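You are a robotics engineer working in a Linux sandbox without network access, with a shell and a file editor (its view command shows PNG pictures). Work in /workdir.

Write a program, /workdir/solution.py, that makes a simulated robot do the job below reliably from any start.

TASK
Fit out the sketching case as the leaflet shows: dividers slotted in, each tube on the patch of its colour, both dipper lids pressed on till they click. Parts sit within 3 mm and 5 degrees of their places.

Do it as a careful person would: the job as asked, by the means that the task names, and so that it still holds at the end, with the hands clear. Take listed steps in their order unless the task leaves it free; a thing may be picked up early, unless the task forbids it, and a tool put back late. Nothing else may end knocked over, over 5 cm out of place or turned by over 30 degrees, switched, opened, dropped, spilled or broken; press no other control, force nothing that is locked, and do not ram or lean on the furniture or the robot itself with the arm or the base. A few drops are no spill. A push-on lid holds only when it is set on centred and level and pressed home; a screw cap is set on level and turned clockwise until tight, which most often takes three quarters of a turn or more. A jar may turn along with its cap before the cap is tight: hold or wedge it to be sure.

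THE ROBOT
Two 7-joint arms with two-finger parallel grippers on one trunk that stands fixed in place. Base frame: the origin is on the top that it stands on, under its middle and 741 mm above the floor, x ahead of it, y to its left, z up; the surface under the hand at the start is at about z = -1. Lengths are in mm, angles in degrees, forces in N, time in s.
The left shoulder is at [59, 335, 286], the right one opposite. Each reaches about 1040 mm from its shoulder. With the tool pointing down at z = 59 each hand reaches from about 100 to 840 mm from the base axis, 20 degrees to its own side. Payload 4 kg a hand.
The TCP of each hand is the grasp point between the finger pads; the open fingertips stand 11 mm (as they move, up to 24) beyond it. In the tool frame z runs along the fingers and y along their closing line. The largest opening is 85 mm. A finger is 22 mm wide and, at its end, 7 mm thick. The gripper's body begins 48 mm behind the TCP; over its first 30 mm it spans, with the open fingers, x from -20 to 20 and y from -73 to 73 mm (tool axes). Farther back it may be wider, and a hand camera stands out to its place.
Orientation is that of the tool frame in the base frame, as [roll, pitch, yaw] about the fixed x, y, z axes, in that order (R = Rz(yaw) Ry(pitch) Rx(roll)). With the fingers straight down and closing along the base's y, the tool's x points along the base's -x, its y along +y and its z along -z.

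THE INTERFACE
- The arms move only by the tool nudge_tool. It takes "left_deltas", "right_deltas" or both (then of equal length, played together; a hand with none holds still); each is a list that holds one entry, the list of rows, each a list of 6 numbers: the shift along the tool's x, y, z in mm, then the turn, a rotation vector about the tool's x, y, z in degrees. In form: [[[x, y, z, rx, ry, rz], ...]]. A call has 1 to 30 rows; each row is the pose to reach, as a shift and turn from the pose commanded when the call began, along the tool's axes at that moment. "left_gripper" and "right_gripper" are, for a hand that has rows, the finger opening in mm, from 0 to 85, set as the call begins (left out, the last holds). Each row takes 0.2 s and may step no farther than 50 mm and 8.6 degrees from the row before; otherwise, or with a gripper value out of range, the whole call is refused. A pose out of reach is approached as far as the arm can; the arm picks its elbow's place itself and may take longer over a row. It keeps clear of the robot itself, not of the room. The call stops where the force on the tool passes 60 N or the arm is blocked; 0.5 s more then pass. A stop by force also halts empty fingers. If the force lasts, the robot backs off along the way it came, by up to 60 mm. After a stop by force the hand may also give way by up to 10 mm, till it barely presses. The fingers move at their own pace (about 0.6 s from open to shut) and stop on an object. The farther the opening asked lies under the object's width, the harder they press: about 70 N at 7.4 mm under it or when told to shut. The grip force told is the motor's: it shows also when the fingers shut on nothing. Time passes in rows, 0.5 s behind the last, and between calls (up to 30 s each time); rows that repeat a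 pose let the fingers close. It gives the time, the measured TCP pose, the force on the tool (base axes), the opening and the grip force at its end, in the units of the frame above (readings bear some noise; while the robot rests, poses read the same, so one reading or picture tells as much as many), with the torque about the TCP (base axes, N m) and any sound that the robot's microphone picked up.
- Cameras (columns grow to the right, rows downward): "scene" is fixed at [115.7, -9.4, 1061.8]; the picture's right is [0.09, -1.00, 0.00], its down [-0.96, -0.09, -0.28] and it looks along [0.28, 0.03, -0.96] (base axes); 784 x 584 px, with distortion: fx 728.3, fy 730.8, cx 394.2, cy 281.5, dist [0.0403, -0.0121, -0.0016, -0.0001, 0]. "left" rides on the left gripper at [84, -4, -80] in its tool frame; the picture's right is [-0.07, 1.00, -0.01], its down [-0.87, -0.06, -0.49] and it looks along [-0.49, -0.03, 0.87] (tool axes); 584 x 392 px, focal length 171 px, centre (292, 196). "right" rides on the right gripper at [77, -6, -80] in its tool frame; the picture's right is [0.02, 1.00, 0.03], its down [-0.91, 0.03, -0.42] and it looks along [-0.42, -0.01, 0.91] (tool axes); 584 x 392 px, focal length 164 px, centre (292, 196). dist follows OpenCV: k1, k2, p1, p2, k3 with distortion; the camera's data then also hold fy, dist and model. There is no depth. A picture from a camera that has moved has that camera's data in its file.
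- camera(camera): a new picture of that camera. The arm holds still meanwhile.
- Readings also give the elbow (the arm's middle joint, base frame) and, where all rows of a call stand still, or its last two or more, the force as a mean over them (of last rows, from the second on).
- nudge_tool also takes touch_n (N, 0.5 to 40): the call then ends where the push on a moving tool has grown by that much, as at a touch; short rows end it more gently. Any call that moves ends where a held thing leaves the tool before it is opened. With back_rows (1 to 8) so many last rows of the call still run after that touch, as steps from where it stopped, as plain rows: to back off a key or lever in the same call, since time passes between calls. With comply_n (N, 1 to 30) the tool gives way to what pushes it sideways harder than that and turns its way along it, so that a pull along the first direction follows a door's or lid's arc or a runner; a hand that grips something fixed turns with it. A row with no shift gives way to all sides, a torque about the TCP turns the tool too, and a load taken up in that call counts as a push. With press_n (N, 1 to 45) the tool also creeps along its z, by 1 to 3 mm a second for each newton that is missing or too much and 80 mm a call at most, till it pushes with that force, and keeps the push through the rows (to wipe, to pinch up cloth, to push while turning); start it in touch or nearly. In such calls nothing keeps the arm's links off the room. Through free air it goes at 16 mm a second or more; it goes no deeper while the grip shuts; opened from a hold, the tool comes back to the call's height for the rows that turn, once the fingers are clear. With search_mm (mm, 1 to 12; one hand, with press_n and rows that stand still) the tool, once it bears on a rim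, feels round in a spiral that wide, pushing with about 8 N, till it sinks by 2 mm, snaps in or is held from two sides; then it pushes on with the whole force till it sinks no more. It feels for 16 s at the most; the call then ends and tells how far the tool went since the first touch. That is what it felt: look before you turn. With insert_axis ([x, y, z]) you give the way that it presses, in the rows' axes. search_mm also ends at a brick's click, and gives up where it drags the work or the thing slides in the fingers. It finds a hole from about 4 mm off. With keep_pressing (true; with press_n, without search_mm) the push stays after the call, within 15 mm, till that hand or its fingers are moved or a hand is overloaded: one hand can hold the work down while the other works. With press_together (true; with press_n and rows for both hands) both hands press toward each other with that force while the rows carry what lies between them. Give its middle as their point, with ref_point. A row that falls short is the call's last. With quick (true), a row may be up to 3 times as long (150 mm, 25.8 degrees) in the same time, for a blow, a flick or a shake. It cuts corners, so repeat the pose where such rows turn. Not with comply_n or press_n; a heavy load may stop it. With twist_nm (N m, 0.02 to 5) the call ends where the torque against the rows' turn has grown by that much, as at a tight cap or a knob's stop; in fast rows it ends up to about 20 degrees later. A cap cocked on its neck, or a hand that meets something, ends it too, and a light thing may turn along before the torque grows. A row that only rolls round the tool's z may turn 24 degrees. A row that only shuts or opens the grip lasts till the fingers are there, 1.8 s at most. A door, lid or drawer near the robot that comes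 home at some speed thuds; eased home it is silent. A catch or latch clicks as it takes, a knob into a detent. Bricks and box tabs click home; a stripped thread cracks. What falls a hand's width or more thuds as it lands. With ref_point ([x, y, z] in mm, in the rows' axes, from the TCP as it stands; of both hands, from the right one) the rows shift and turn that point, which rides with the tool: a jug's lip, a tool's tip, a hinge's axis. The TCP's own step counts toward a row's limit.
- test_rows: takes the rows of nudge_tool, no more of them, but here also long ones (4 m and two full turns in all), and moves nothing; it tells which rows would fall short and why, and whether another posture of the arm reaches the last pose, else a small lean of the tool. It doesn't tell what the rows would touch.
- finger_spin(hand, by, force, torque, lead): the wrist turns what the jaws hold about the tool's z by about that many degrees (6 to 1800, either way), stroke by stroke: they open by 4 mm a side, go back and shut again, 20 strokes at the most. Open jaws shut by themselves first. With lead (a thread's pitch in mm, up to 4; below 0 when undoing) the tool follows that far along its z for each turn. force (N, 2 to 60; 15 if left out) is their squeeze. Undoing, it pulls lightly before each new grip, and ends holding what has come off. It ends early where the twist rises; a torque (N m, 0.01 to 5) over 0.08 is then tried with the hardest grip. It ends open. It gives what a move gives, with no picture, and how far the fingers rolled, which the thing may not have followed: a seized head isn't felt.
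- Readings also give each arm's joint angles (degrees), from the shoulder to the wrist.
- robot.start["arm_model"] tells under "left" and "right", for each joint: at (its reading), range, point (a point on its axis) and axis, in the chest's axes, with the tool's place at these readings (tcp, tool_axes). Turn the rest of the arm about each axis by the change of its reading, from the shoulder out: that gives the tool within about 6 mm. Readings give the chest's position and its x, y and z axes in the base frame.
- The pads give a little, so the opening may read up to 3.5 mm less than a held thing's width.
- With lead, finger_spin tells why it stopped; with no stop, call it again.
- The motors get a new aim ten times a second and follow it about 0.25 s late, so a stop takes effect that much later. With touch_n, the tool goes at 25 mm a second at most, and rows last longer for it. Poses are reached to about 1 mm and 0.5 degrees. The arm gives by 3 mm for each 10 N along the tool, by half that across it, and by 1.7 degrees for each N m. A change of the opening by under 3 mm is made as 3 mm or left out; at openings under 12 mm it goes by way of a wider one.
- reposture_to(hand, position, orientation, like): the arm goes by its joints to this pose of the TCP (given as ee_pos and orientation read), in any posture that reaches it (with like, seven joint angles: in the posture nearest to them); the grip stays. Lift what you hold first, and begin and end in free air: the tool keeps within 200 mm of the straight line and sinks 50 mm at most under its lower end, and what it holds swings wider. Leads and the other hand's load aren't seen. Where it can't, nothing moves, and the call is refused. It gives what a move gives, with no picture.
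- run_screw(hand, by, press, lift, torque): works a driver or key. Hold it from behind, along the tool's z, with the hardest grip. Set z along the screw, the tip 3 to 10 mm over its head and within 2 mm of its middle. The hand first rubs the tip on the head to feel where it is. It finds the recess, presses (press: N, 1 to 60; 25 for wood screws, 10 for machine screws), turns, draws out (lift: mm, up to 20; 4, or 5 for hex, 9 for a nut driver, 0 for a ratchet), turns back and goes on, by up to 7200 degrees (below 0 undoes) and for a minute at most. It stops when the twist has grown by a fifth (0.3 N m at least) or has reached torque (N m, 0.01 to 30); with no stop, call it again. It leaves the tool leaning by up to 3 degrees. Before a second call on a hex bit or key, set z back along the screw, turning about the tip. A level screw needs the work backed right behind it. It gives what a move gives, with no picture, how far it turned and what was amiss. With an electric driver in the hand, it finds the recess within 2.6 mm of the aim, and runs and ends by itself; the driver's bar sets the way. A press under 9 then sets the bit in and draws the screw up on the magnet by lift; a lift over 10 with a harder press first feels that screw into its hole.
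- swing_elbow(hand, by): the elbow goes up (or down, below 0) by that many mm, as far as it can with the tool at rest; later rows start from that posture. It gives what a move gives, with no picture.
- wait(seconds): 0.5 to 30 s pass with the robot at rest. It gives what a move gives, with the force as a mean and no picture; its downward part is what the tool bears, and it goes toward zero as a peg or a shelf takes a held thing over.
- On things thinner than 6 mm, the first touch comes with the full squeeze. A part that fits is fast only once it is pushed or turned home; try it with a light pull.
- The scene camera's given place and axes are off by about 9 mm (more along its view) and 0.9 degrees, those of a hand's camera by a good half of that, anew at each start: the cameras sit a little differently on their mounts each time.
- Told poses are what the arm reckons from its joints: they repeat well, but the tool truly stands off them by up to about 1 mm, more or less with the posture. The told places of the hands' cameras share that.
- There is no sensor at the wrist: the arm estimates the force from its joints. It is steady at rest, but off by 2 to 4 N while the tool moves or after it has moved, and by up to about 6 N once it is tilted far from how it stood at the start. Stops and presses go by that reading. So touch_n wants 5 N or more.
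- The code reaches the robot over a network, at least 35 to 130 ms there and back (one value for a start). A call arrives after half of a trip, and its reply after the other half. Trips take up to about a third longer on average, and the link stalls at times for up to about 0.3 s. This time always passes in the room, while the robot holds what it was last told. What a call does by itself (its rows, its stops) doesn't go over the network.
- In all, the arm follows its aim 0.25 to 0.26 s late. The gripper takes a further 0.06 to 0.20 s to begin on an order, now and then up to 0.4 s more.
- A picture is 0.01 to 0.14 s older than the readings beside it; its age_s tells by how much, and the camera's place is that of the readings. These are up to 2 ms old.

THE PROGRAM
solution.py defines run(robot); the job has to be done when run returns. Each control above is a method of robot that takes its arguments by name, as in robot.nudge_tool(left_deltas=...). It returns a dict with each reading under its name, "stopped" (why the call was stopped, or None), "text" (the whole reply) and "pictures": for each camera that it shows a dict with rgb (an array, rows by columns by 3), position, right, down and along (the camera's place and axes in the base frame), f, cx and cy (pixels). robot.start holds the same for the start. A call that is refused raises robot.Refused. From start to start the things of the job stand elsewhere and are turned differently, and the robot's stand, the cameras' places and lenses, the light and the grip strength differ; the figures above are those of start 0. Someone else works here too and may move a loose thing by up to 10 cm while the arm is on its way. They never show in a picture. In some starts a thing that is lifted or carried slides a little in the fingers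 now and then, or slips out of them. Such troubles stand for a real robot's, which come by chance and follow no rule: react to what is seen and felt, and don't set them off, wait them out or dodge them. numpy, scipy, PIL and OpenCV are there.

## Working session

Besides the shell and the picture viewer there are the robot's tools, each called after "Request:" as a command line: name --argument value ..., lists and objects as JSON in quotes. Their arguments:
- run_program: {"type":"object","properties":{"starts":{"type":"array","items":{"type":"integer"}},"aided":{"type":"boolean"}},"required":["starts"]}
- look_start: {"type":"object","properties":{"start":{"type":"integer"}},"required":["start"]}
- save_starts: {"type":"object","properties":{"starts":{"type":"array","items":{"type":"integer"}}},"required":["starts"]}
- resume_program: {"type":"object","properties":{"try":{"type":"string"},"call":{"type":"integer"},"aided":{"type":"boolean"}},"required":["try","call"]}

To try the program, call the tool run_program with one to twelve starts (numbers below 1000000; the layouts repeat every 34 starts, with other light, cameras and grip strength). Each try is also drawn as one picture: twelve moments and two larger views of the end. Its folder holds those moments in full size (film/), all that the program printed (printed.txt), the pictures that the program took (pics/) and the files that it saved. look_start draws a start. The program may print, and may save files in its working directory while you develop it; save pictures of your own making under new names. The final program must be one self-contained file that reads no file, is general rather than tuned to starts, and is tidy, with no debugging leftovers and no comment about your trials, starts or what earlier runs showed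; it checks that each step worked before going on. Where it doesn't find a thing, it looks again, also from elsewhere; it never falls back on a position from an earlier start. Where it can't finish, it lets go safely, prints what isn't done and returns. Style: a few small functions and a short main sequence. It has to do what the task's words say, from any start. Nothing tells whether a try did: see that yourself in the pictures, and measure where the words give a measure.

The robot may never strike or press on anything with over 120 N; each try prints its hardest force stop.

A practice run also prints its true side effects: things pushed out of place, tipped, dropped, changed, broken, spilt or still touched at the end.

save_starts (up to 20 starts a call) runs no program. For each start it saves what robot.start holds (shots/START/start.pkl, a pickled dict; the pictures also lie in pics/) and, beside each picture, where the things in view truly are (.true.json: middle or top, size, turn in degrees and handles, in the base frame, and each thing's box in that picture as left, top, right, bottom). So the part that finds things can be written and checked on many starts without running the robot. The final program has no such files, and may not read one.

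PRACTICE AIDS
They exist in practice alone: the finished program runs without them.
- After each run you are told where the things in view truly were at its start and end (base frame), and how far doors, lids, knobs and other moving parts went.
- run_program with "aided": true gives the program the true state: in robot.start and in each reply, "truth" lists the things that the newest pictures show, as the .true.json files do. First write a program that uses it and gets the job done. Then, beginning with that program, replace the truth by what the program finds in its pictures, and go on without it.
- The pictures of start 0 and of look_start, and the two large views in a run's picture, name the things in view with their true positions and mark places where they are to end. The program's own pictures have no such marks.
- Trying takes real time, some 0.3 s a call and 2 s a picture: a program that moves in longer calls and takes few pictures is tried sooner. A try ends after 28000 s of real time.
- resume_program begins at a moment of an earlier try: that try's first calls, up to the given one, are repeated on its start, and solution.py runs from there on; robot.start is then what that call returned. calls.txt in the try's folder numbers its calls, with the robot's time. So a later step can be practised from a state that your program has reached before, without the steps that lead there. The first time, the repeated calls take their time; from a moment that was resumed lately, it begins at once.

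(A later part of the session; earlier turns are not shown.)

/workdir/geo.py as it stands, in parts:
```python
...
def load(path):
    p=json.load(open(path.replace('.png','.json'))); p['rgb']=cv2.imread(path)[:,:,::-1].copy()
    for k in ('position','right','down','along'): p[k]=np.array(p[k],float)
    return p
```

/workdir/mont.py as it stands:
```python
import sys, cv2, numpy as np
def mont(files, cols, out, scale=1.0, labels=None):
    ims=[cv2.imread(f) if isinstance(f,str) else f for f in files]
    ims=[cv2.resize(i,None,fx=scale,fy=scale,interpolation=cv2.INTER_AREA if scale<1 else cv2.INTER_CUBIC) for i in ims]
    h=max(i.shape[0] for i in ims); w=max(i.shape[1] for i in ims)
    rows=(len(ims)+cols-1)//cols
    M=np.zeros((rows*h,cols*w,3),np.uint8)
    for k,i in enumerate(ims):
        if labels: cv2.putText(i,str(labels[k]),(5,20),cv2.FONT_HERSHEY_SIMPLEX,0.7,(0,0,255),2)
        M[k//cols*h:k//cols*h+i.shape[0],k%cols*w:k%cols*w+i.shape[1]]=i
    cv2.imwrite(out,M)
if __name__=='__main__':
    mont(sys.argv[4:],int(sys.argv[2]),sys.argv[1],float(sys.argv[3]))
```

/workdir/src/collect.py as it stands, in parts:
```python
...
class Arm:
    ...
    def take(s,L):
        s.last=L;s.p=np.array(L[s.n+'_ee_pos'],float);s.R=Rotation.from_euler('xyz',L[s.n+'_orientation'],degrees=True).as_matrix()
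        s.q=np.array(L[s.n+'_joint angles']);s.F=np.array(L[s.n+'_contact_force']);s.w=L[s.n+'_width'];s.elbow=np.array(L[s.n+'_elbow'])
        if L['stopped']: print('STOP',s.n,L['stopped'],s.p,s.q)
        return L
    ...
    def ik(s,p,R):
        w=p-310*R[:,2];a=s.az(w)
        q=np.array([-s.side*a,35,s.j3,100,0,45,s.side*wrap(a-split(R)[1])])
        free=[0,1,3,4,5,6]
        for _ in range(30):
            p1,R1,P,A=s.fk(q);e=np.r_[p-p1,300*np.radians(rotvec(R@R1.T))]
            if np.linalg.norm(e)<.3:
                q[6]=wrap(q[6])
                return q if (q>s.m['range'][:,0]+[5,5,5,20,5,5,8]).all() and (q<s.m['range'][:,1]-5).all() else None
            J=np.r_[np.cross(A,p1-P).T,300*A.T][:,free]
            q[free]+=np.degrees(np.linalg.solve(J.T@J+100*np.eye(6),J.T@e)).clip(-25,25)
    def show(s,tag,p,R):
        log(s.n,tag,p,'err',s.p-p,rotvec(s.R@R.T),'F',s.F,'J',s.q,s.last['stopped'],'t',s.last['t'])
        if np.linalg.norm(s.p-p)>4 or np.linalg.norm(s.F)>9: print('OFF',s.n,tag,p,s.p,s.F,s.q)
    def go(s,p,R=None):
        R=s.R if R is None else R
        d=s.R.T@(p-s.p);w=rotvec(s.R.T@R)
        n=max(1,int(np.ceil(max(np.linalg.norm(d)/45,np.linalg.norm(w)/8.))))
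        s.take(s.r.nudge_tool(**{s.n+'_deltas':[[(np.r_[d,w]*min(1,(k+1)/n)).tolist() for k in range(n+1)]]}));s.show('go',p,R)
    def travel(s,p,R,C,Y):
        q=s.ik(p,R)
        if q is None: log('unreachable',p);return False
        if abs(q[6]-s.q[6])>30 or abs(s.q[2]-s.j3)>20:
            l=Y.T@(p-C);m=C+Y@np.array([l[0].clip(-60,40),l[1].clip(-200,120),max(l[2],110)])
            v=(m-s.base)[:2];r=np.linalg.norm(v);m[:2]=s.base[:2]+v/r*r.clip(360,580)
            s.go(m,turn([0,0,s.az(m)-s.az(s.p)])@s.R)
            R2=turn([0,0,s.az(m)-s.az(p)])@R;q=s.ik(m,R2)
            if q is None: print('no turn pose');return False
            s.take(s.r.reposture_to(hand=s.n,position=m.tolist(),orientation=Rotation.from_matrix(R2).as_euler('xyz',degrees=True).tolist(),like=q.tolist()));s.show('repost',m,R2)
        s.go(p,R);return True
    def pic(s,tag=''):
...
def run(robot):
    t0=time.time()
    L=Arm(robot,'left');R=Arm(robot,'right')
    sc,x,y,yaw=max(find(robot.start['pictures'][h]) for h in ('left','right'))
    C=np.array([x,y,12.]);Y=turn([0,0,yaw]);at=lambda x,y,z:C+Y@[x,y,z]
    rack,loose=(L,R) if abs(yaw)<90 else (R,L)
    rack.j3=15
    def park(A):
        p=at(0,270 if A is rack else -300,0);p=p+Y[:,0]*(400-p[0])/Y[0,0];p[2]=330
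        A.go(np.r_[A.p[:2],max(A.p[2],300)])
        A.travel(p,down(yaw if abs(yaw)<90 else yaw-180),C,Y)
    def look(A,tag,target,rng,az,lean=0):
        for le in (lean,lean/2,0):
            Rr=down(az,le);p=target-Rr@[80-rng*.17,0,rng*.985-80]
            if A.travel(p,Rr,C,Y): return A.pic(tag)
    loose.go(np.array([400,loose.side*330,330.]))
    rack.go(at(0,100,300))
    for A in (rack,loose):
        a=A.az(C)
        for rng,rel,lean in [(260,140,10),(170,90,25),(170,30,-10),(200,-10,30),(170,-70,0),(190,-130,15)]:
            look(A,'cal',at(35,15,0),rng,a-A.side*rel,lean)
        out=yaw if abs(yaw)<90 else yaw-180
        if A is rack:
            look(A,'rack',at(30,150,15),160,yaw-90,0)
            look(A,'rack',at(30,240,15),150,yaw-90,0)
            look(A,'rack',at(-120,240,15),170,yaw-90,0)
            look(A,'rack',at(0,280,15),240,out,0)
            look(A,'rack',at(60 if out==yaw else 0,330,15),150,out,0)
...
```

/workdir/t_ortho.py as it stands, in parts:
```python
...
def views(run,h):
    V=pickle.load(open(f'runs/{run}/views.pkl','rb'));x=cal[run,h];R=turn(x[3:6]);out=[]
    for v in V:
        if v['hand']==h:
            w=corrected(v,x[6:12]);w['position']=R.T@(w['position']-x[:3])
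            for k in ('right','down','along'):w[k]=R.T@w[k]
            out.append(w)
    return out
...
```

Request:
run_program --starts '[0,8,24]' --aided true

```text
start 0: the program crashed; ended at 102 s after 62 calls; force stops 0; side effects: none; picture: runs/008_start0/film.png
truly, at the start (base frame, mm): long divider middle [443.0, 167.0, 27.0], turned 171.0 degrees; long divider middle [451.0, 210.0, 30.0], turned 174.0 degrees; short divider middle [440.0, 247.0, 30.0], turned 168.0 degrees; short divider middle [458.0, 289.0, 30.0], turned -6.0 degrees; short divider middle [462.0, 328.0, 30.0], turned 174.0 degrees; short divider middle [466.0, 367.0, 30.0], turned 174.0 degrees; yellow gouache tube middle [287.0, -294.0, 23.0], turned 1.0 degrees; red gouache tube middle [422.0, -315.0, 23.0], turned 171.0 degrees; blue gouache tube middle [341.0, -329.0, 23.0], turned -169.0 degrees; green gouache tube middle [513.0, -319.0, 23.0], turned -27.0 degrees; white gouache tube middle [177.0, -333.0, 23.0], turned -176.0 degrees; water dipper middle [254.0, -205.0, 27.0], turned -156.0 degrees; travel brush middle [309.0, 310.0, 25.0], turned 84.0 degrees; water dipper middle [561.0, -317.0, 15.0], turned -170.0 degrees; travel brush middle [260.0, 315.0, 25.0], turned 84.0 degrees; round sponge middle [478.0, -249.0, 24.0]
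truly, at the end (base frame, mm): long divider middle [443.0, 167.0, 27.0], turned 171.0 degrees; long divider middle [451.0, 210.0, 30.0], turned 174.0 degrees; short divider middle [440.0, 247.0, 30.0], turned 168.0 degrees; short divider middle [458.0, 289.0, 30.0], turned -6.0 degrees; short divider middle [462.0, 328.0, 30.0], turned 174.0 degrees; short divider middle [466.0, 367.0, 30.0], turned 174.0 degrees; yellow gouache tube middle [287.0, -294.0, 23.0], turned 1.0 degrees; white gouache tube middle [177.0, -333.0, 23.0], turned -176.0 degrees; water dipper middle [254.0, -205.0, 27.0], turned -156.0 degrees; travel brush middle [309.0, 310.0, 25.0], turned 84.0 degrees; water dipper middle [561.0, -317.0, 15.0], turned -170.0 degrees; travel brush middle [260.0, 315.0, 25.0], turned 84.0 degrees; travel soap middle [216.0, -102.0, 23.0], turned 81.0 degrees; dipper lid middle [178.0, -162.0, 13.0], turned -110.0 degrees; dipper lid middle [326.0, -193.0, 17.0], turned 9.0 degrees; wooden case middle [390.0, 6.0, 28.0], turned -96.0 degrees
Traceback (most recent call last):
  File "solution.py", line 104, in run
    look(A,'cal',at(35,15,0),rng,a-A.side*rel,lean)
    ~~~~^^^^^^^^^^^^^^^^^^^^^^^^^^^^^^^^^^^^^^^^^^^
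  File "solution.py", line 98, in look
    if A.travel(p,Rr,C,Y): return A.pic(tag)
       ~~~~~~~~^^^^^^^^^^
  File "solution.py", line 60, in travel
    s.take(s.r.reposture_to(hand=s.n,position=m.tolist(),orientation=Rotation.from_matrix(R2).as_euler('xyz',degrees=True).tolist(),like=q.tolist()));s.show('repost',m,R2)
           ~~~~~~~~~~~~~~~~^^^^^^^^^^^^^^^^^^^^^^^^^^^^^^^^^^^^^^^^^^^^^^^^^^^^^^^^^^^^^^^^^^^^^^^^^^^^^^^^^^^^^^^^^^^^^^^^^^^^^^^^^^^^^^^^^^^^^^^^^
Refused: it found no way there; nothing moved

start 8: the program ran to its end; ended at 160 s after 99 calls; force stops 0; side effects: none; picture: runs/008_start8/film.png
truly, at the start (base frame, mm): long divider middle [487.0, -168.0, 26.0], turned 6.0 degrees; long divider middle [491.0, -204.0, 26.0], turned 6.0 degrees; short divider middle [495.0, -243.0, 26.0], turned -174.0 degrees; short divider middle [499.0, -281.0, 26.0], turned -174.0 degrees; short divider middle [504.0, -320.0, 26.0], turned 6.0 degrees; short divider middle [508.0, -358.0, 26.0], turned 6.0 degrees; yellow gouache tube middle [411.0, 343.0, 19.0], turned -77.0 degrees; red gouache tube middle [273.0, 298.0, 15.0], turned -76.0 degrees; blue gouache tube middle [499.0, 367.0, 19.0], turned -161.0 degrees; green gouache tube middle [633.0, 298.0, 19.0], turned 176.0 degrees; white gouache tube middle [566.0, 338.0, 19.0], turned 11.0 degrees; water dipper middle [645.0, 206.0, 23.0], turned 25.0 degrees; travel brush middle [647.0, -272.0, 21.0], turned -84.0 degrees; water dipper middle [356.0, 164.0, 23.0], turned 92.0 degrees; travel brush middle [696.0, -267.0, 21.0], turned -84.0 degrees; round sponge middle [388.0, 245.0, 20.0]
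truly, at the end (base frame, mm): long divider middle [487.0, -168.0, 26.0], turned 6.0 degrees; long divider middle [491.0, -204.0, 26.0], turned 6.0 degrees; short divider middle [495.0, -243.0, 26.0], turned -174.0 degrees; short divider middle [499.0, -281.0, 26.0], turned -174.0 degrees; short divider middle [504.0, -320.0, 26.0], turned 6.0 degrees; short divider middle [508.0, -358.0, 26.0], turned 6.0 degrees; yellow gouache tube middle [411.0, 343.0, 19.0], turned -77.0 degrees; red gouache tube middle [273.0, 298.0, 15.0], turned -76.0 degrees; blue gouache tube middle [499.0, 367.0, 19.0], turned -161.0 degrees; green gouache tube middle [633.0, 298.0, 19.0], turned 176.0 degrees; white gouache tube middle [566.0, 338.0, 19.0], turned 11.0 degrees; water dipper middle [645.0, 206.0, 23.0], turned 25.0 degrees; travel brush middle [647.0, -272.0, 21.0], turned -84.0 degrees; water dipper middle [356.0, 164.0, 23.0], turned 92.0 degrees; travel brush middle [696.0, -267.0, 21.0], turned -84.0 degrees; round sponge middle [388.0, 245.0, 20.0]
real 124 32

start 24: the program ran to its end; ended at 153 s after 99 calls; force stops 0; side effects: none; picture: runs/008_start24/film.png
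truly, at the start (base frame, mm): long divider middle [475.0, 181.0, 26.0], turned 179.0 degrees; long divider middle [475.0, 219.0, 26.0], turned 179.0 degrees; short divider middle [476.0, 261.0, 26.0], turned 179.0 degrees; short divider middle [474.0, 308.0, 26.0], turned 5.0 degrees; short divider middle [477.0, 342.0, 26.0], turned 179.0 degrees; short divider middle [478.0, 383.0, 26.0], turned -1.0 degrees; yellow gouache tube middle [243.0, -361.0, 19.0], turned 173.0 degrees; red gouache tube middle [406.0, -327.0, 19.0], turned -166.0 degrees; blue gouache tube middle [346.0, -341.0, 19.0], turned -175.0 degrees; green gouache tube middle [497.0, -343.0, 19.0], turned -1.0 degrees; white gouache tube middle [570.0, -344.0, 19.0], turned 148.0 degrees; water dipper middle [220.0, -248.0, 18.0], turned -158.0 degrees; travel brush middle [320.0, 311.0, 21.0], turned -91.0 degrees; water dipper middle [596.0, -117.0, 23.0], turned 69.0 degrees; travel brush middle [268.0, 312.0, 21.0], turned -91.0 degrees; round sponge middle [221.0, 23.0, 15.0]
truly, at the end (base frame, mm): long divider middle [475.0, 181.0, 26.0], turned 179.0 degrees; long divider middle [475.0, 219.0, 26.0], turned 179.0 degrees; short divider middle [476.0, 261.0, 26.0], turned 179.0 degrees; short divider middle [474.0, 308.0, 26.0], turned 5.0 degrees; short divider middle [477.0, 342.0, 26.0], turned 179.0 degrees; short divider middle [478.0, 383.0, 26.0], turned -1.0 degrees; yellow gouache tube middle [243.0, -361.0, 19.0], turned 173.0 degrees; red gouache tube middle [406.0, -327.0, 19.0], turned -166.0 degrees; blue gouache tube middle [346.0, -341.0, 19.0], turned -175.0 degrees; green gouache tube middle [497.0, -343.0, 19.0], turned -1.0 degrees; white gouache tube middle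 [570.0, -344.0, 19.0], turned 148.0 degrees; water dipper middle [220.0, -248.0, 18.0], turned -158.0 degrees; travel brush middle [320.0, 311.0, 21.0], turned -91.0 degrees; water dipper middle [596.0, -117.0, 23.0], turned 69.0 degrees; travel brush middle [268.0, 312.0, 21.0], turned -91.0 degrees; round sponge middle [221.0, 23.0, 15.0]
real 120 31
```

```bash
cd /workdir; sed 's/  */ /g; s/\[ /[/g; s/ \]/]/g' runs/008_start8/log.txt | cut -c1-170 | head -16; grep -c unreach runs/008*/log.txt
```

```text
left go [400. 330. 330.] err [-0.3 -0.2 0.] [0. -0. -0.1] F [-0.6 -1.6 0.2] J [-34.8 6.8 -38.9 96.7 4.4 78.1 175.2] None t 3.2
right go [509.2 -97.7 312.] err [-0.1 0.7 -0.3] [-0.1 0.1 0.] F [-0.1 0.9 1.1] J [6.3 32.4 -39. 68.4 19.8 85.7 137.8] None t 4.8
right go [531.2 -20.2 179.2] err [-0. 0.3 0.2] [0. -0.3 0.1] F [0.7 0.5 0.3] J [15.3 45.4 -36.5 70.9 26.7 71.8 134.5] None t 6.5
right repost [531.2 -20.2 179.2] err [-0.4 0.4 -0.] [-0.1 0. 0.] F [1.6 -0.1 -1.] J [35.4 46.9 11.4 60.1 -13.3 82.6 153.] None t 9.3
right go [531.2 -20.2 179.2] err [0.7 -0.5 -0.] [-0. -0. -0.] F [1.2 0.1 -0.9] J [35.2 46.9 11.4 60. -13.3 82.7 153.] None t 10.4
right go [515.7 -83.2 69.7] err [-0.4 -0.3 0.1] [0.3 0. -0.3] F [0.4 0.1 -0.5] J [21.7 49.5 12.6 83.2 -36.5 64.6 135.2] None t 12.7
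right go [463.7 -47.9 122.] err [-0.4 0.4 -0.4] [-0.4 0.1 0.2] F [0.8 0.5 -0.8] J [28. 42.4 12.3 86.7 -33.6 67.6 132.9] None t 14.0
right repost [463.7 -47.9 122.] err [0.4 0.1 0.2] [0.1 0.1 0.2] F [0.9 1.5 -0.6] J [47.5 41.8 17. 82.9 -6.6 65.1 36.] None t 19.7
right go [451.8 -49.2 107.] err [-0.7 0.1 -0.3] [-0. -0.1 -0.3] F [0.4 0. -0.5] J [48.5 41.8 16.7 86.4 -6.5 61.7 35.2] None t 20.8
right go [464.2 -52.6 122.] err [0.3 -0.3 0.2] [0. -0. 0.2] F [0.7 0.1 -0.6] J [47.2 41.5 17. 83.6 -6.3 64.8 35.5] None t 21.9
right repost [464.2 -52.6 122.] err [0.1 -0. 0.5] [-0.2 -0.2 -0.1] F [1.5 0.4 1.6] J [53.4 26.5 17.2 124.6 57.6 2.2 -75.7] None t 28.3
right go [377.9 -61.6 90.3] err [-0.5 -0.4 -0.3] [0.1 0.4 0.] F [1.1 -0.1 1.2] J [80.2 31.8 45. 139.8 45.5 -18.5 -65.9] None t 29.8
right go [457.1 14.6 122.] err [-0.4 0.1 0.9] [0.2 -0.2 0.2] F [0.1 -0.5 1.5] J [49.2 28.9 4.5 118. 55.3 7.6 -71.2] None t 31.5
right repost [457.1 14.6 122.] err [-0.1 0.3 -0.1] [0.1 0. 0.2] F [2.4 0.7 0.8] J [49.6 39.7 14.8 85.8 -11.5 55.9 -66.6] None t 35.6
right go [422.6 10.9 99.4] err [0. -0. 0.6] [-0.3 -0.1 -0.3] F [0.8 0.3 -0.5] J [52.3 38.7 14.2 93. -11.1 49.8 -67.1] None t 36.6
right go [469.2 56.9 122.] err [0.7 -0.8 -0.3] [0.2 -0. 0.3] F [1. 0. -0.5] J [51.1 44.1 14.3 76.8 -11.1 60.4 -67.9] None t 37.9
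runs/008_start0/log.txt:2
runs/008_start24/log.txt:3
runs/008_start8/log.txt:1
```

```bash
cd /workdir; sed 's/  */ /g; s/\[ /[/g; s/ \]/]/g' runs/008_start0/log.txt | cut -c1-170 | tail -5; python3 - <<'E'
from geo import *
from mont import mont
d=pickle.load(open('runs/008_start24/views.pkl','rb'));V=d['views']
print([v['tag'] for v in V])
r=[v for v in V if v['tag']=='rack'];s=[v for v in V if v['tag']=='survey'];l=[v for v in V if v['tag']=='low']
mont([v['rgb'][:,:,::-1] for v in [r[1],r[3],r[4],s[0],s[1],s[2],l[0],l[1],l[6]]],3,'v/a.jpg',1.05)
E
```

```text
right go [371.6 -36.6 113.1] err [-0.4 -0.6 -0.1] [0.2 -0.1 -0.2] F [0.6 0.4 -0.7] J [45.6 23.8 0.5 121.7 8. 19.7 -18.7] None t 94.7
right go [387.8 27.6 122.] err [0.4 0.2 -0.2] [-0. -0. -0.1] F [1.7 -0.7 -0.1] J [48.2 28.2 -1.3 110.6 8. 26.5 -18.3] None t 96.0
right repost [387.8 27.6 122.] err [-0. -0.1 0.1] [0. -0. -0.] F [2.5 0.3 0.1] J [47.9 35. 0.8 94.2 -0.5 50.8 -73.1] None t 99.6
right go [387.8 27.6 99.4] err [0.2 0. 0.4] [0. -0. 0.1] F [0.6 -0.1 2.7] J [47.8 37. 0.8 95.5 -0.6 47.4 -72.9] None t 100.6
right go [428.8 78.7 122.] err [-0.2 0.4 0.] [0. -0.1 0.] F [-0.7 0.5 0.2] J [48.5 42.2 1.1 79.7 -0.8 58. -72.9] None t 101.9
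['cal', 'cal', 'cal', 'cal', 'cal', 'cal', 'rack', 'rack', 'rack', 'rack', 'rack', 'rack', 'cal', 'cal', 'cal', 'cal', 'cal', 'cal', 'survey', 'survey', 'survey', 'survey', 'survey', 'low', 'low', 'low', 'low', 'low', 'low', 'low', 'low']
```

View /workdir/v/a.jpg

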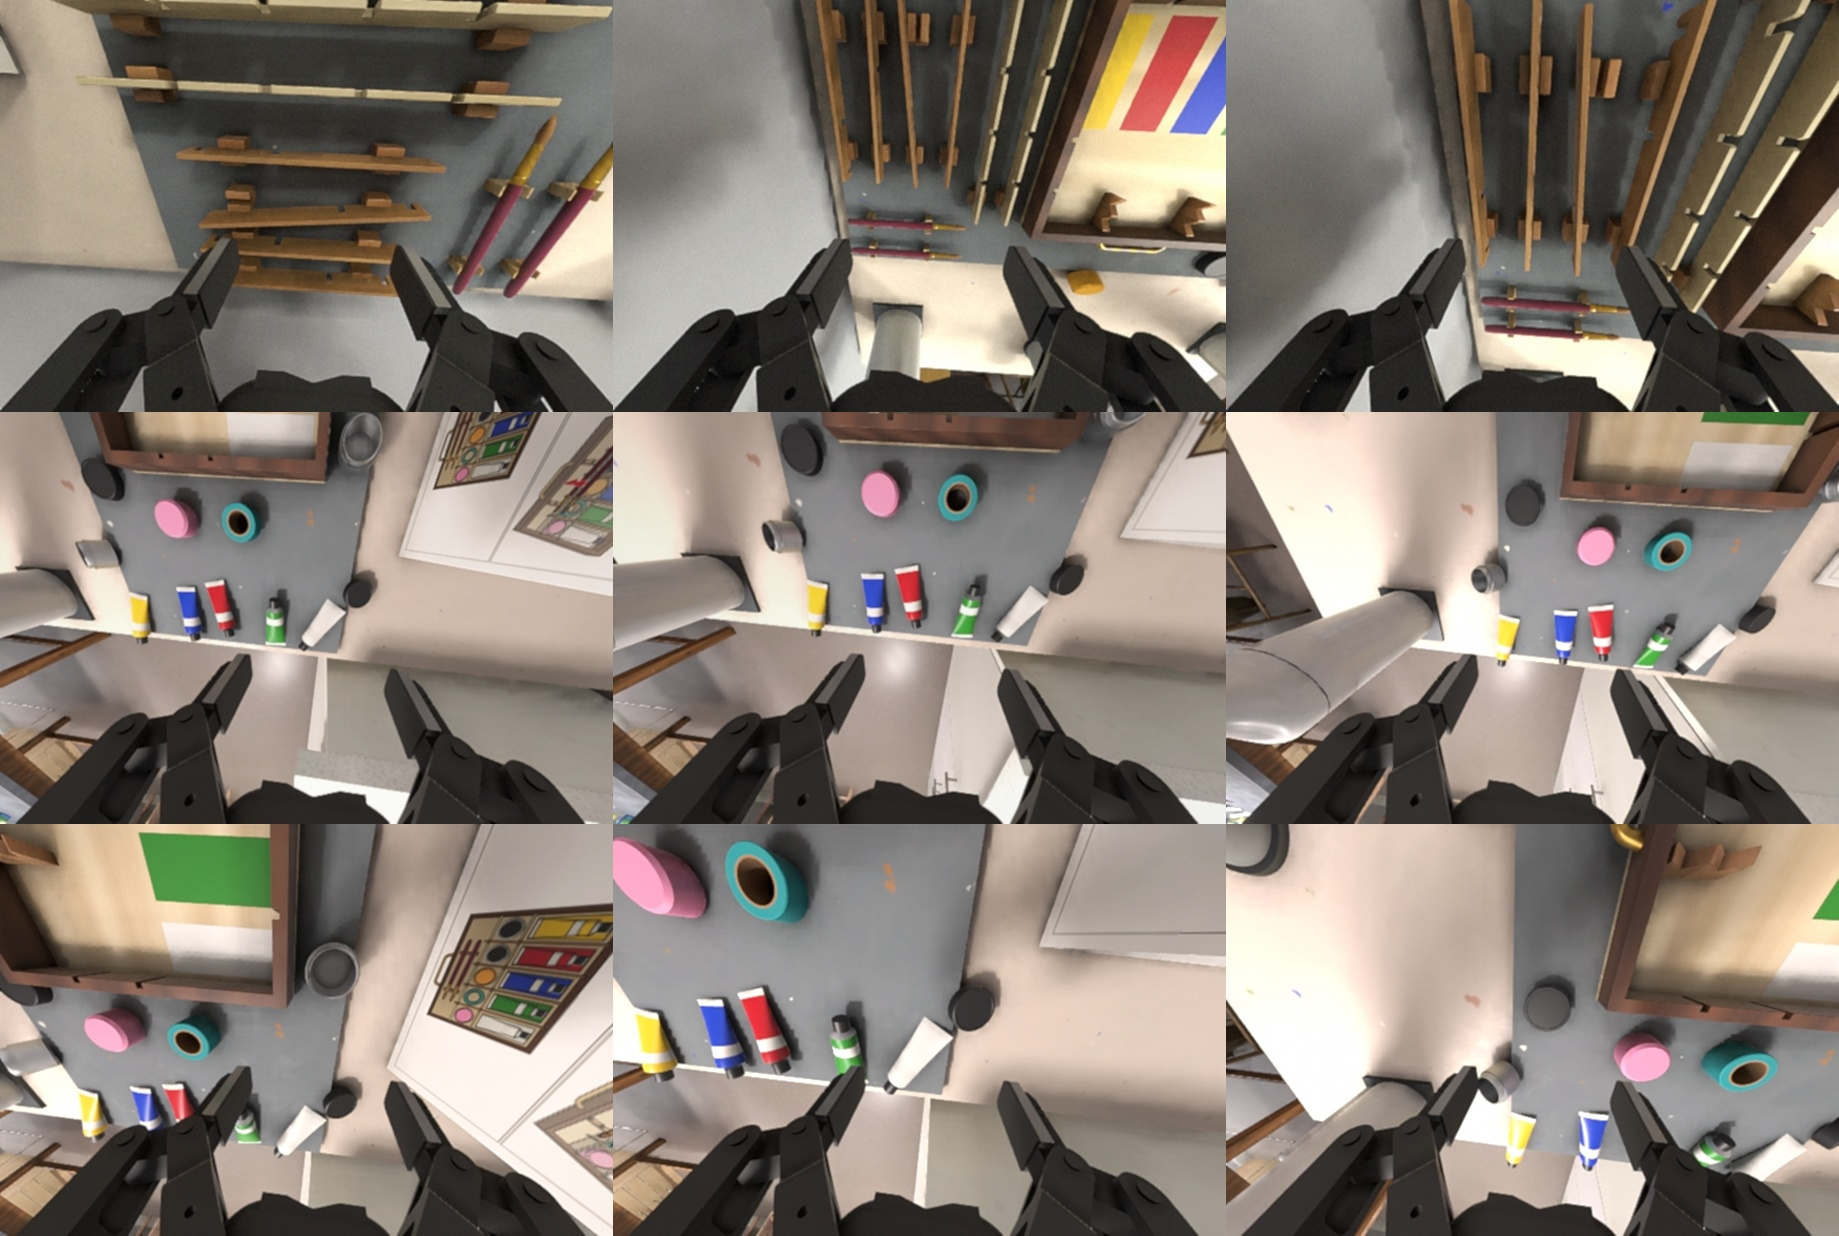

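```bash
cd /workdir; python3 - <<'E'
s=open('src/collect.py').read()
old=s[s.index("            s.take(s.r.reposture_to"):s.index("        s.go(p,R);return True")]
new='''            roll=s.side*(q[6]-s.q[6]);n=int(abs(roll)//20)+1
            s.take(s.r.nudge_tool(**{s.n+'_deltas':[[[0,0,0,0,0,float(roll*(k+1)/n)] for k in range(n)]]}));s.show('roll %d'%roll,m,R2)
            s.go(m,R2)
            if abs(s.q[2]-s.j3)>15:
                try: s.take(s.r.reposture_to(hand=s.n,position=m.tolist(),orientation=Rotation.from_matrix(R2).as_euler('xyz',degrees=True).tolist(),like=q.tolist()));s.show('repost',m,R2)
                except s.r.Refused as e: print('refused',e,m,q,s.q)
'''
s=s.replace(old,new)
s=s.replace("+[5,5,5,20,5,5,8])","+[5,5,5,20,5,130,8])").replace("(400-p[0])/Y[0,0];p[2]=330","(310-p[0])/Y[0,0];p[2]=380").replace("at(0,270 if A is rack else -300,0)","at(0,290 if A is rack else -330,0)")
s=s.replace("(170,30,-10),(200,-10,30),(170,-70,0),(190,-130,15)","(170,20,-10),(200,-60,25),(170,-100,0),(190,-150,20)")
open('src/collect.py','w').write(s)
E
cp src/collect.py solution.py
```

```text
(no output)
```

Request:
run_program --starts '[0,6]' --aided true

```text
start 0: the program ran to its end; ended at 167 s after 116 calls; force stops 0; side effects: none; picture: runs/009_start0/film.png
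truly, at the start (base frame, mm): long divider middle [443.0, 167.0, 27.0], turned 171.0 degrees; long divider middle [451.0, 210.0, 30.0], turned 174.0 degrees; short divider middle [440.0, 247.0, 30.0], turned 168.0 degrees; short divider middle [458.0, 289.0, 30.0], turned -6.0 degrees; short divider middle [462.0, 328.0, 30.0], turned 174.0 degrees; short divider middle [466.0, 367.0, 30.0], turned 174.0 degrees; yellow gouache tube middle [287.0, -294.0, 23.0], turned 1.0 degrees; red gouache tube middle [422.0, -315.0, 23.0], turned 171.0 degrees; blue gouache tube middle [341.0, -329.0, 23.0], turned -169.0 degrees; green gouache tube middle [513.0, -319.0, 23.0], turned -27.0 degrees; white gouache tube middle [177.0, -333.0, 23.0], turned -176.0 degrees; water dipper middle [254.0, -205.0, 27.0], turned -156.0 degrees; travel brush middle [309.0, 310.0, 25.0], turned 84.0 degrees; water dipper middle [561.0, -317.0, 15.0], turned -170.0 degrees; travel brush middle [260.0, 315.0, 25.0], turned 84.0 degrees; round sponge middle [478.0, -249.0, 24.0]
truly, at the end (base frame, mm): long divider middle [443.0, 167.0, 27.0], turned 171.0 degrees; long divider middle [451.0, 210.0, 30.0], turned 174.0 degrees; short divider middle [440.0, 247.0, 30.0], turned 168.0 degrees; short divider middle [458.0, 289.0, 30.0], turned -6.0 degrees; short divider middle [462.0, 328.0, 30.0], turned 174.0 degrees; short divider middle [466.0, 367.0, 30.0], turned 174.0 degrees; yellow gouache tube middle [287.0, -294.0, 23.0], turned 1.0 degrees; red gouache tube middle [422.0, -315.0, 23.0], turned 171.0 degrees; blue gouache tube middle [341.0, -329.0, 23.0], turned -169.0 degrees; green gouache tube middle [513.0, -319.0, 23.0], turned -27.0 degrees; white gouache tube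 middle [177.0, -333.0, 23.0], turned -176.0 degrees; water dipper middle [254.0, -205.0, 27.0], turned -156.0 degrees; travel brush middle [309.0, 310.0, 25.0], turned 84.0 degrees; water dipper middle [561.0, -317.0, 15.0], turned -170.0 degrees; travel brush middle [260.0, 315.0, 25.0], turned 84.0 degrees; round sponge middle [478.0, -249.0, 24.0]
STOP left stopped in row 4 (left hand): the arm was blocked (upper arm on something outside); the commanded pose is now the measured one [437.9 105.8 120.4] [ -7.7  52.3 -69.  100.5  52.9  68.7  30.3]
OFF left go [439.7 110.  122. ] [437.9 105.8 120.4] [-1.1 -0.5  1.6] [ -7.7  52.3 -69.  100.5  52.9  68.7  30.3]
real 129 29

start 6: the program ran to its end; ended at 164 s after 124 calls; force stops 0; side effects: none; picture: runs/009_start6/film.png
truly, at the start (base frame, mm): long divider middle [505.0, 152.0, 23.0], turned 174.0 degrees; long divider middle [509.0, 197.0, 20.0], turned 178.0 degrees; short divider middle [513.0, 231.0, 23.0], turned 174.0 degrees; short divider middle [517.0, 272.0, 23.0], turned -6.0 degrees; short divider middle [522.0, 312.0, 23.0], turned 174.0 degrees; short divider middle [526.0, 352.0, 23.0], turned -6.0 degrees; yellow gouache tube middle [574.0, -341.0, 16.0], turned 21.0 degrees; red gouache tube middle [387.0, -346.0, 16.0], turned 154.0 degrees; blue gouache tube middle [256.0, -328.0, 16.0], turned 174.0 degrees; green gouache tube middle [342.0, -319.0, 16.0], turned -26.0 degrees; white gouache tube middle [482.0, -385.0, 16.0], turned 166.0 degrees; water dipper middle [239.0, -5.0, 15.0], turned -35.0 degrees; travel brush middle [363.0, 295.0, 18.0], turned 84.0 degrees; water dipper middle [282.0, -247.0, 20.0], turned 70.0 degrees; travel brush middle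 [312.0, 300.0, 18.0], turned 84.0 degrees; round sponge middle [202.0, -369.0, 12.0]
truly, at the end (base frame, mm): long divider middle [505.0, 152.0, 23.0], turned 174.0 degrees; long divider middle [509.0, 197.0, 20.0], turned 178.0 degrees; short divider middle [513.0, 231.0, 23.0], turned 174.0 degrees; short divider middle [517.0, 272.0, 23.0], turned -6.0 degrees; short divider middle [522.0, 312.0, 23.0], turned 174.0 degrees; short divider middle [526.0, 352.0, 23.0], turned -6.0 degrees; yellow gouache tube middle [574.0, -341.0, 16.0], turned 21.0 degrees; red gouache tube middle [387.0, -346.0, 16.0], turned 154.0 degrees; blue gouache tube middle [256.0, -328.0, 16.0], turned 174.0 degrees; green gouache tube middle [342.0, -319.0, 16.0], turned -26.0 degrees; white gouache tube middle [482.0, -385.0, 16.0], turned 166.0 degrees; water dipper middle [239.0, -5.0, 15.0], turned -35.0 degrees; travel brush middle [363.0, 295.0, 18.0], turned 84.0 degrees; water dipper middle [282.0, -247.0, 20.0], turned 70.0 degrees; travel brush middle [312.0, 300.0, 18.0], turned 84.0 degrees; round sponge middle [202.0, -369.0, 12.0]
OFF left go [491.7  94.  122. ] [486.8  86.8 119.1] [ 0.  -1.2  2. ] [ -4.1  52.7 -62.3  91.4  49.5  67.5  37. ]
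real 128 31
```

```bash
cd /workdir; sed 's/  */ /g; s/\[ /[/g; s/ \]/]/g; s/err.*J/J/' runs/009_start0/log.txt | grep -B1 -A2 roll | cut -c1-170 | head -24; grep -c unreach runs/009*/log.txt
```

```text
left go [438.8 5.7 179.2] J [19.1 37.3 -35.8 86. 22.9 64.2 126.9] None t 5.9
left roll 33 [438.8 5.7 179.2] J [7.5 47.2 -62. 85.6 42.3 72.9 145.5] None t 6.9
left go [438.8 5.7 179.2] J [11.4 49.4 -54.3 75.4 31.5 80.4 124.] None t 8.7
left repost [438.8 5.7 179.2] J [43.7 38.2 11. 77.1 -11.5 74.6 158.1] None t 12.4
--
left go [418.8 36.8 122.] J [32.7 40.3 13.4 91.2 -33.1 67.1 138.7] None t 17.5
left roll -109 [418.8 36.8 122.] J [58.5 53.7 62.1 91.7 -59.9 90.5 50.4] None t 19.8
left go [418.8 36.8 122.] J [77.8 54.1 68.2 90.6 -42.9 76.3 62.1] None t 21.8
left repost [418.8 36.8 122.] J [50.6 38.7 14.6 88.8 -5.3 62.6 29.4] None t 24.9
--
left go [345.7 -18.7 122.] J [60.1 37.2 10.8 91.4 -2.4 61. 26.5] None t 27.4
left roll -128 [345.7 -18.7 122.] J [92.9 59.2 78.5 93.3 -50. 81.7 -60.3] None t 29.8
left go [345.7 -18.7 122.] J [108.2 45.8 64.9 111.1 -27.6 39.1 -49.5] None t 32.4
left repost [345.7 -18.7 122.] J [78.3 31.2 15.6 110.5 27.5 37.9 -101.7] None t 36.0
--
left go [430.7 -71.1 122.] J [50.9 42. 6.2 80.4 -4.3 58.1 -98.6] None t 40.4
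left roll -51 [430.7 -71.1 122.] J [72.1 48.2 46.6 81.5 -36.3 66. -126.6] None t 41.6
left go [430.7 -71.1 122.] J [69.7 60.8 47.4 56.7 -26.8 91.2 -135.6] None t 43.0
left repost [430.7 -71.1 122.] J [58.2 55.9 16. 55.5 -3.5 87.5 -149.6] None t 45.2
--
left go [439.7 110. 122.] J [48. 42.6 21.6 85.5 -5.2 71.5 -147.9] None t 48.2
left roll 234 [439.7 110. 122.] J [4.7 59.2 -63.9 83.2 49.1 90.9 39.9] None t 52.3
left go [439.7 110. 122.] J [-7.7 52.3 -69. 100.5 52.9 68.7 30.3] stopped in row 4 (left hand): the arm was blocked (upper arm on something outside); the commanded pose i
left repost [439.7 110. 122.] J [41.6 30.7 16.8 104. -11.7 47. 87.6] None t 58.3
runs/009_start0/log.txt:9
runs/009_start6/log.txt:3
```

```bash
cd /workdir; python3 - <<'E'
s=open('src/collect.py').read()
old=s[s.index("            roll=s.side"):s.index("            if abs(s.q[2]-s.j3)>15:")]
s=s.replace(old,'').replace("            if abs(s.q[2]-s.j3)>15:","            if 1:").replace("print('refused',e,m,q,s.q)","print('refused',e,m,q,s.q);return False")
s=s.replace("+[5,5,5,20,5,130,8])","+[5,5,5,20,5,122,8])").replace("rack.j3=15","rack.j3=15;loose.j3=-20").replace("[(260,140,10)","[(260,130,10)")
open('src/collect.py','w').write(s)
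E
cp src/collect.py solution.py
```

```text
(no output)
```

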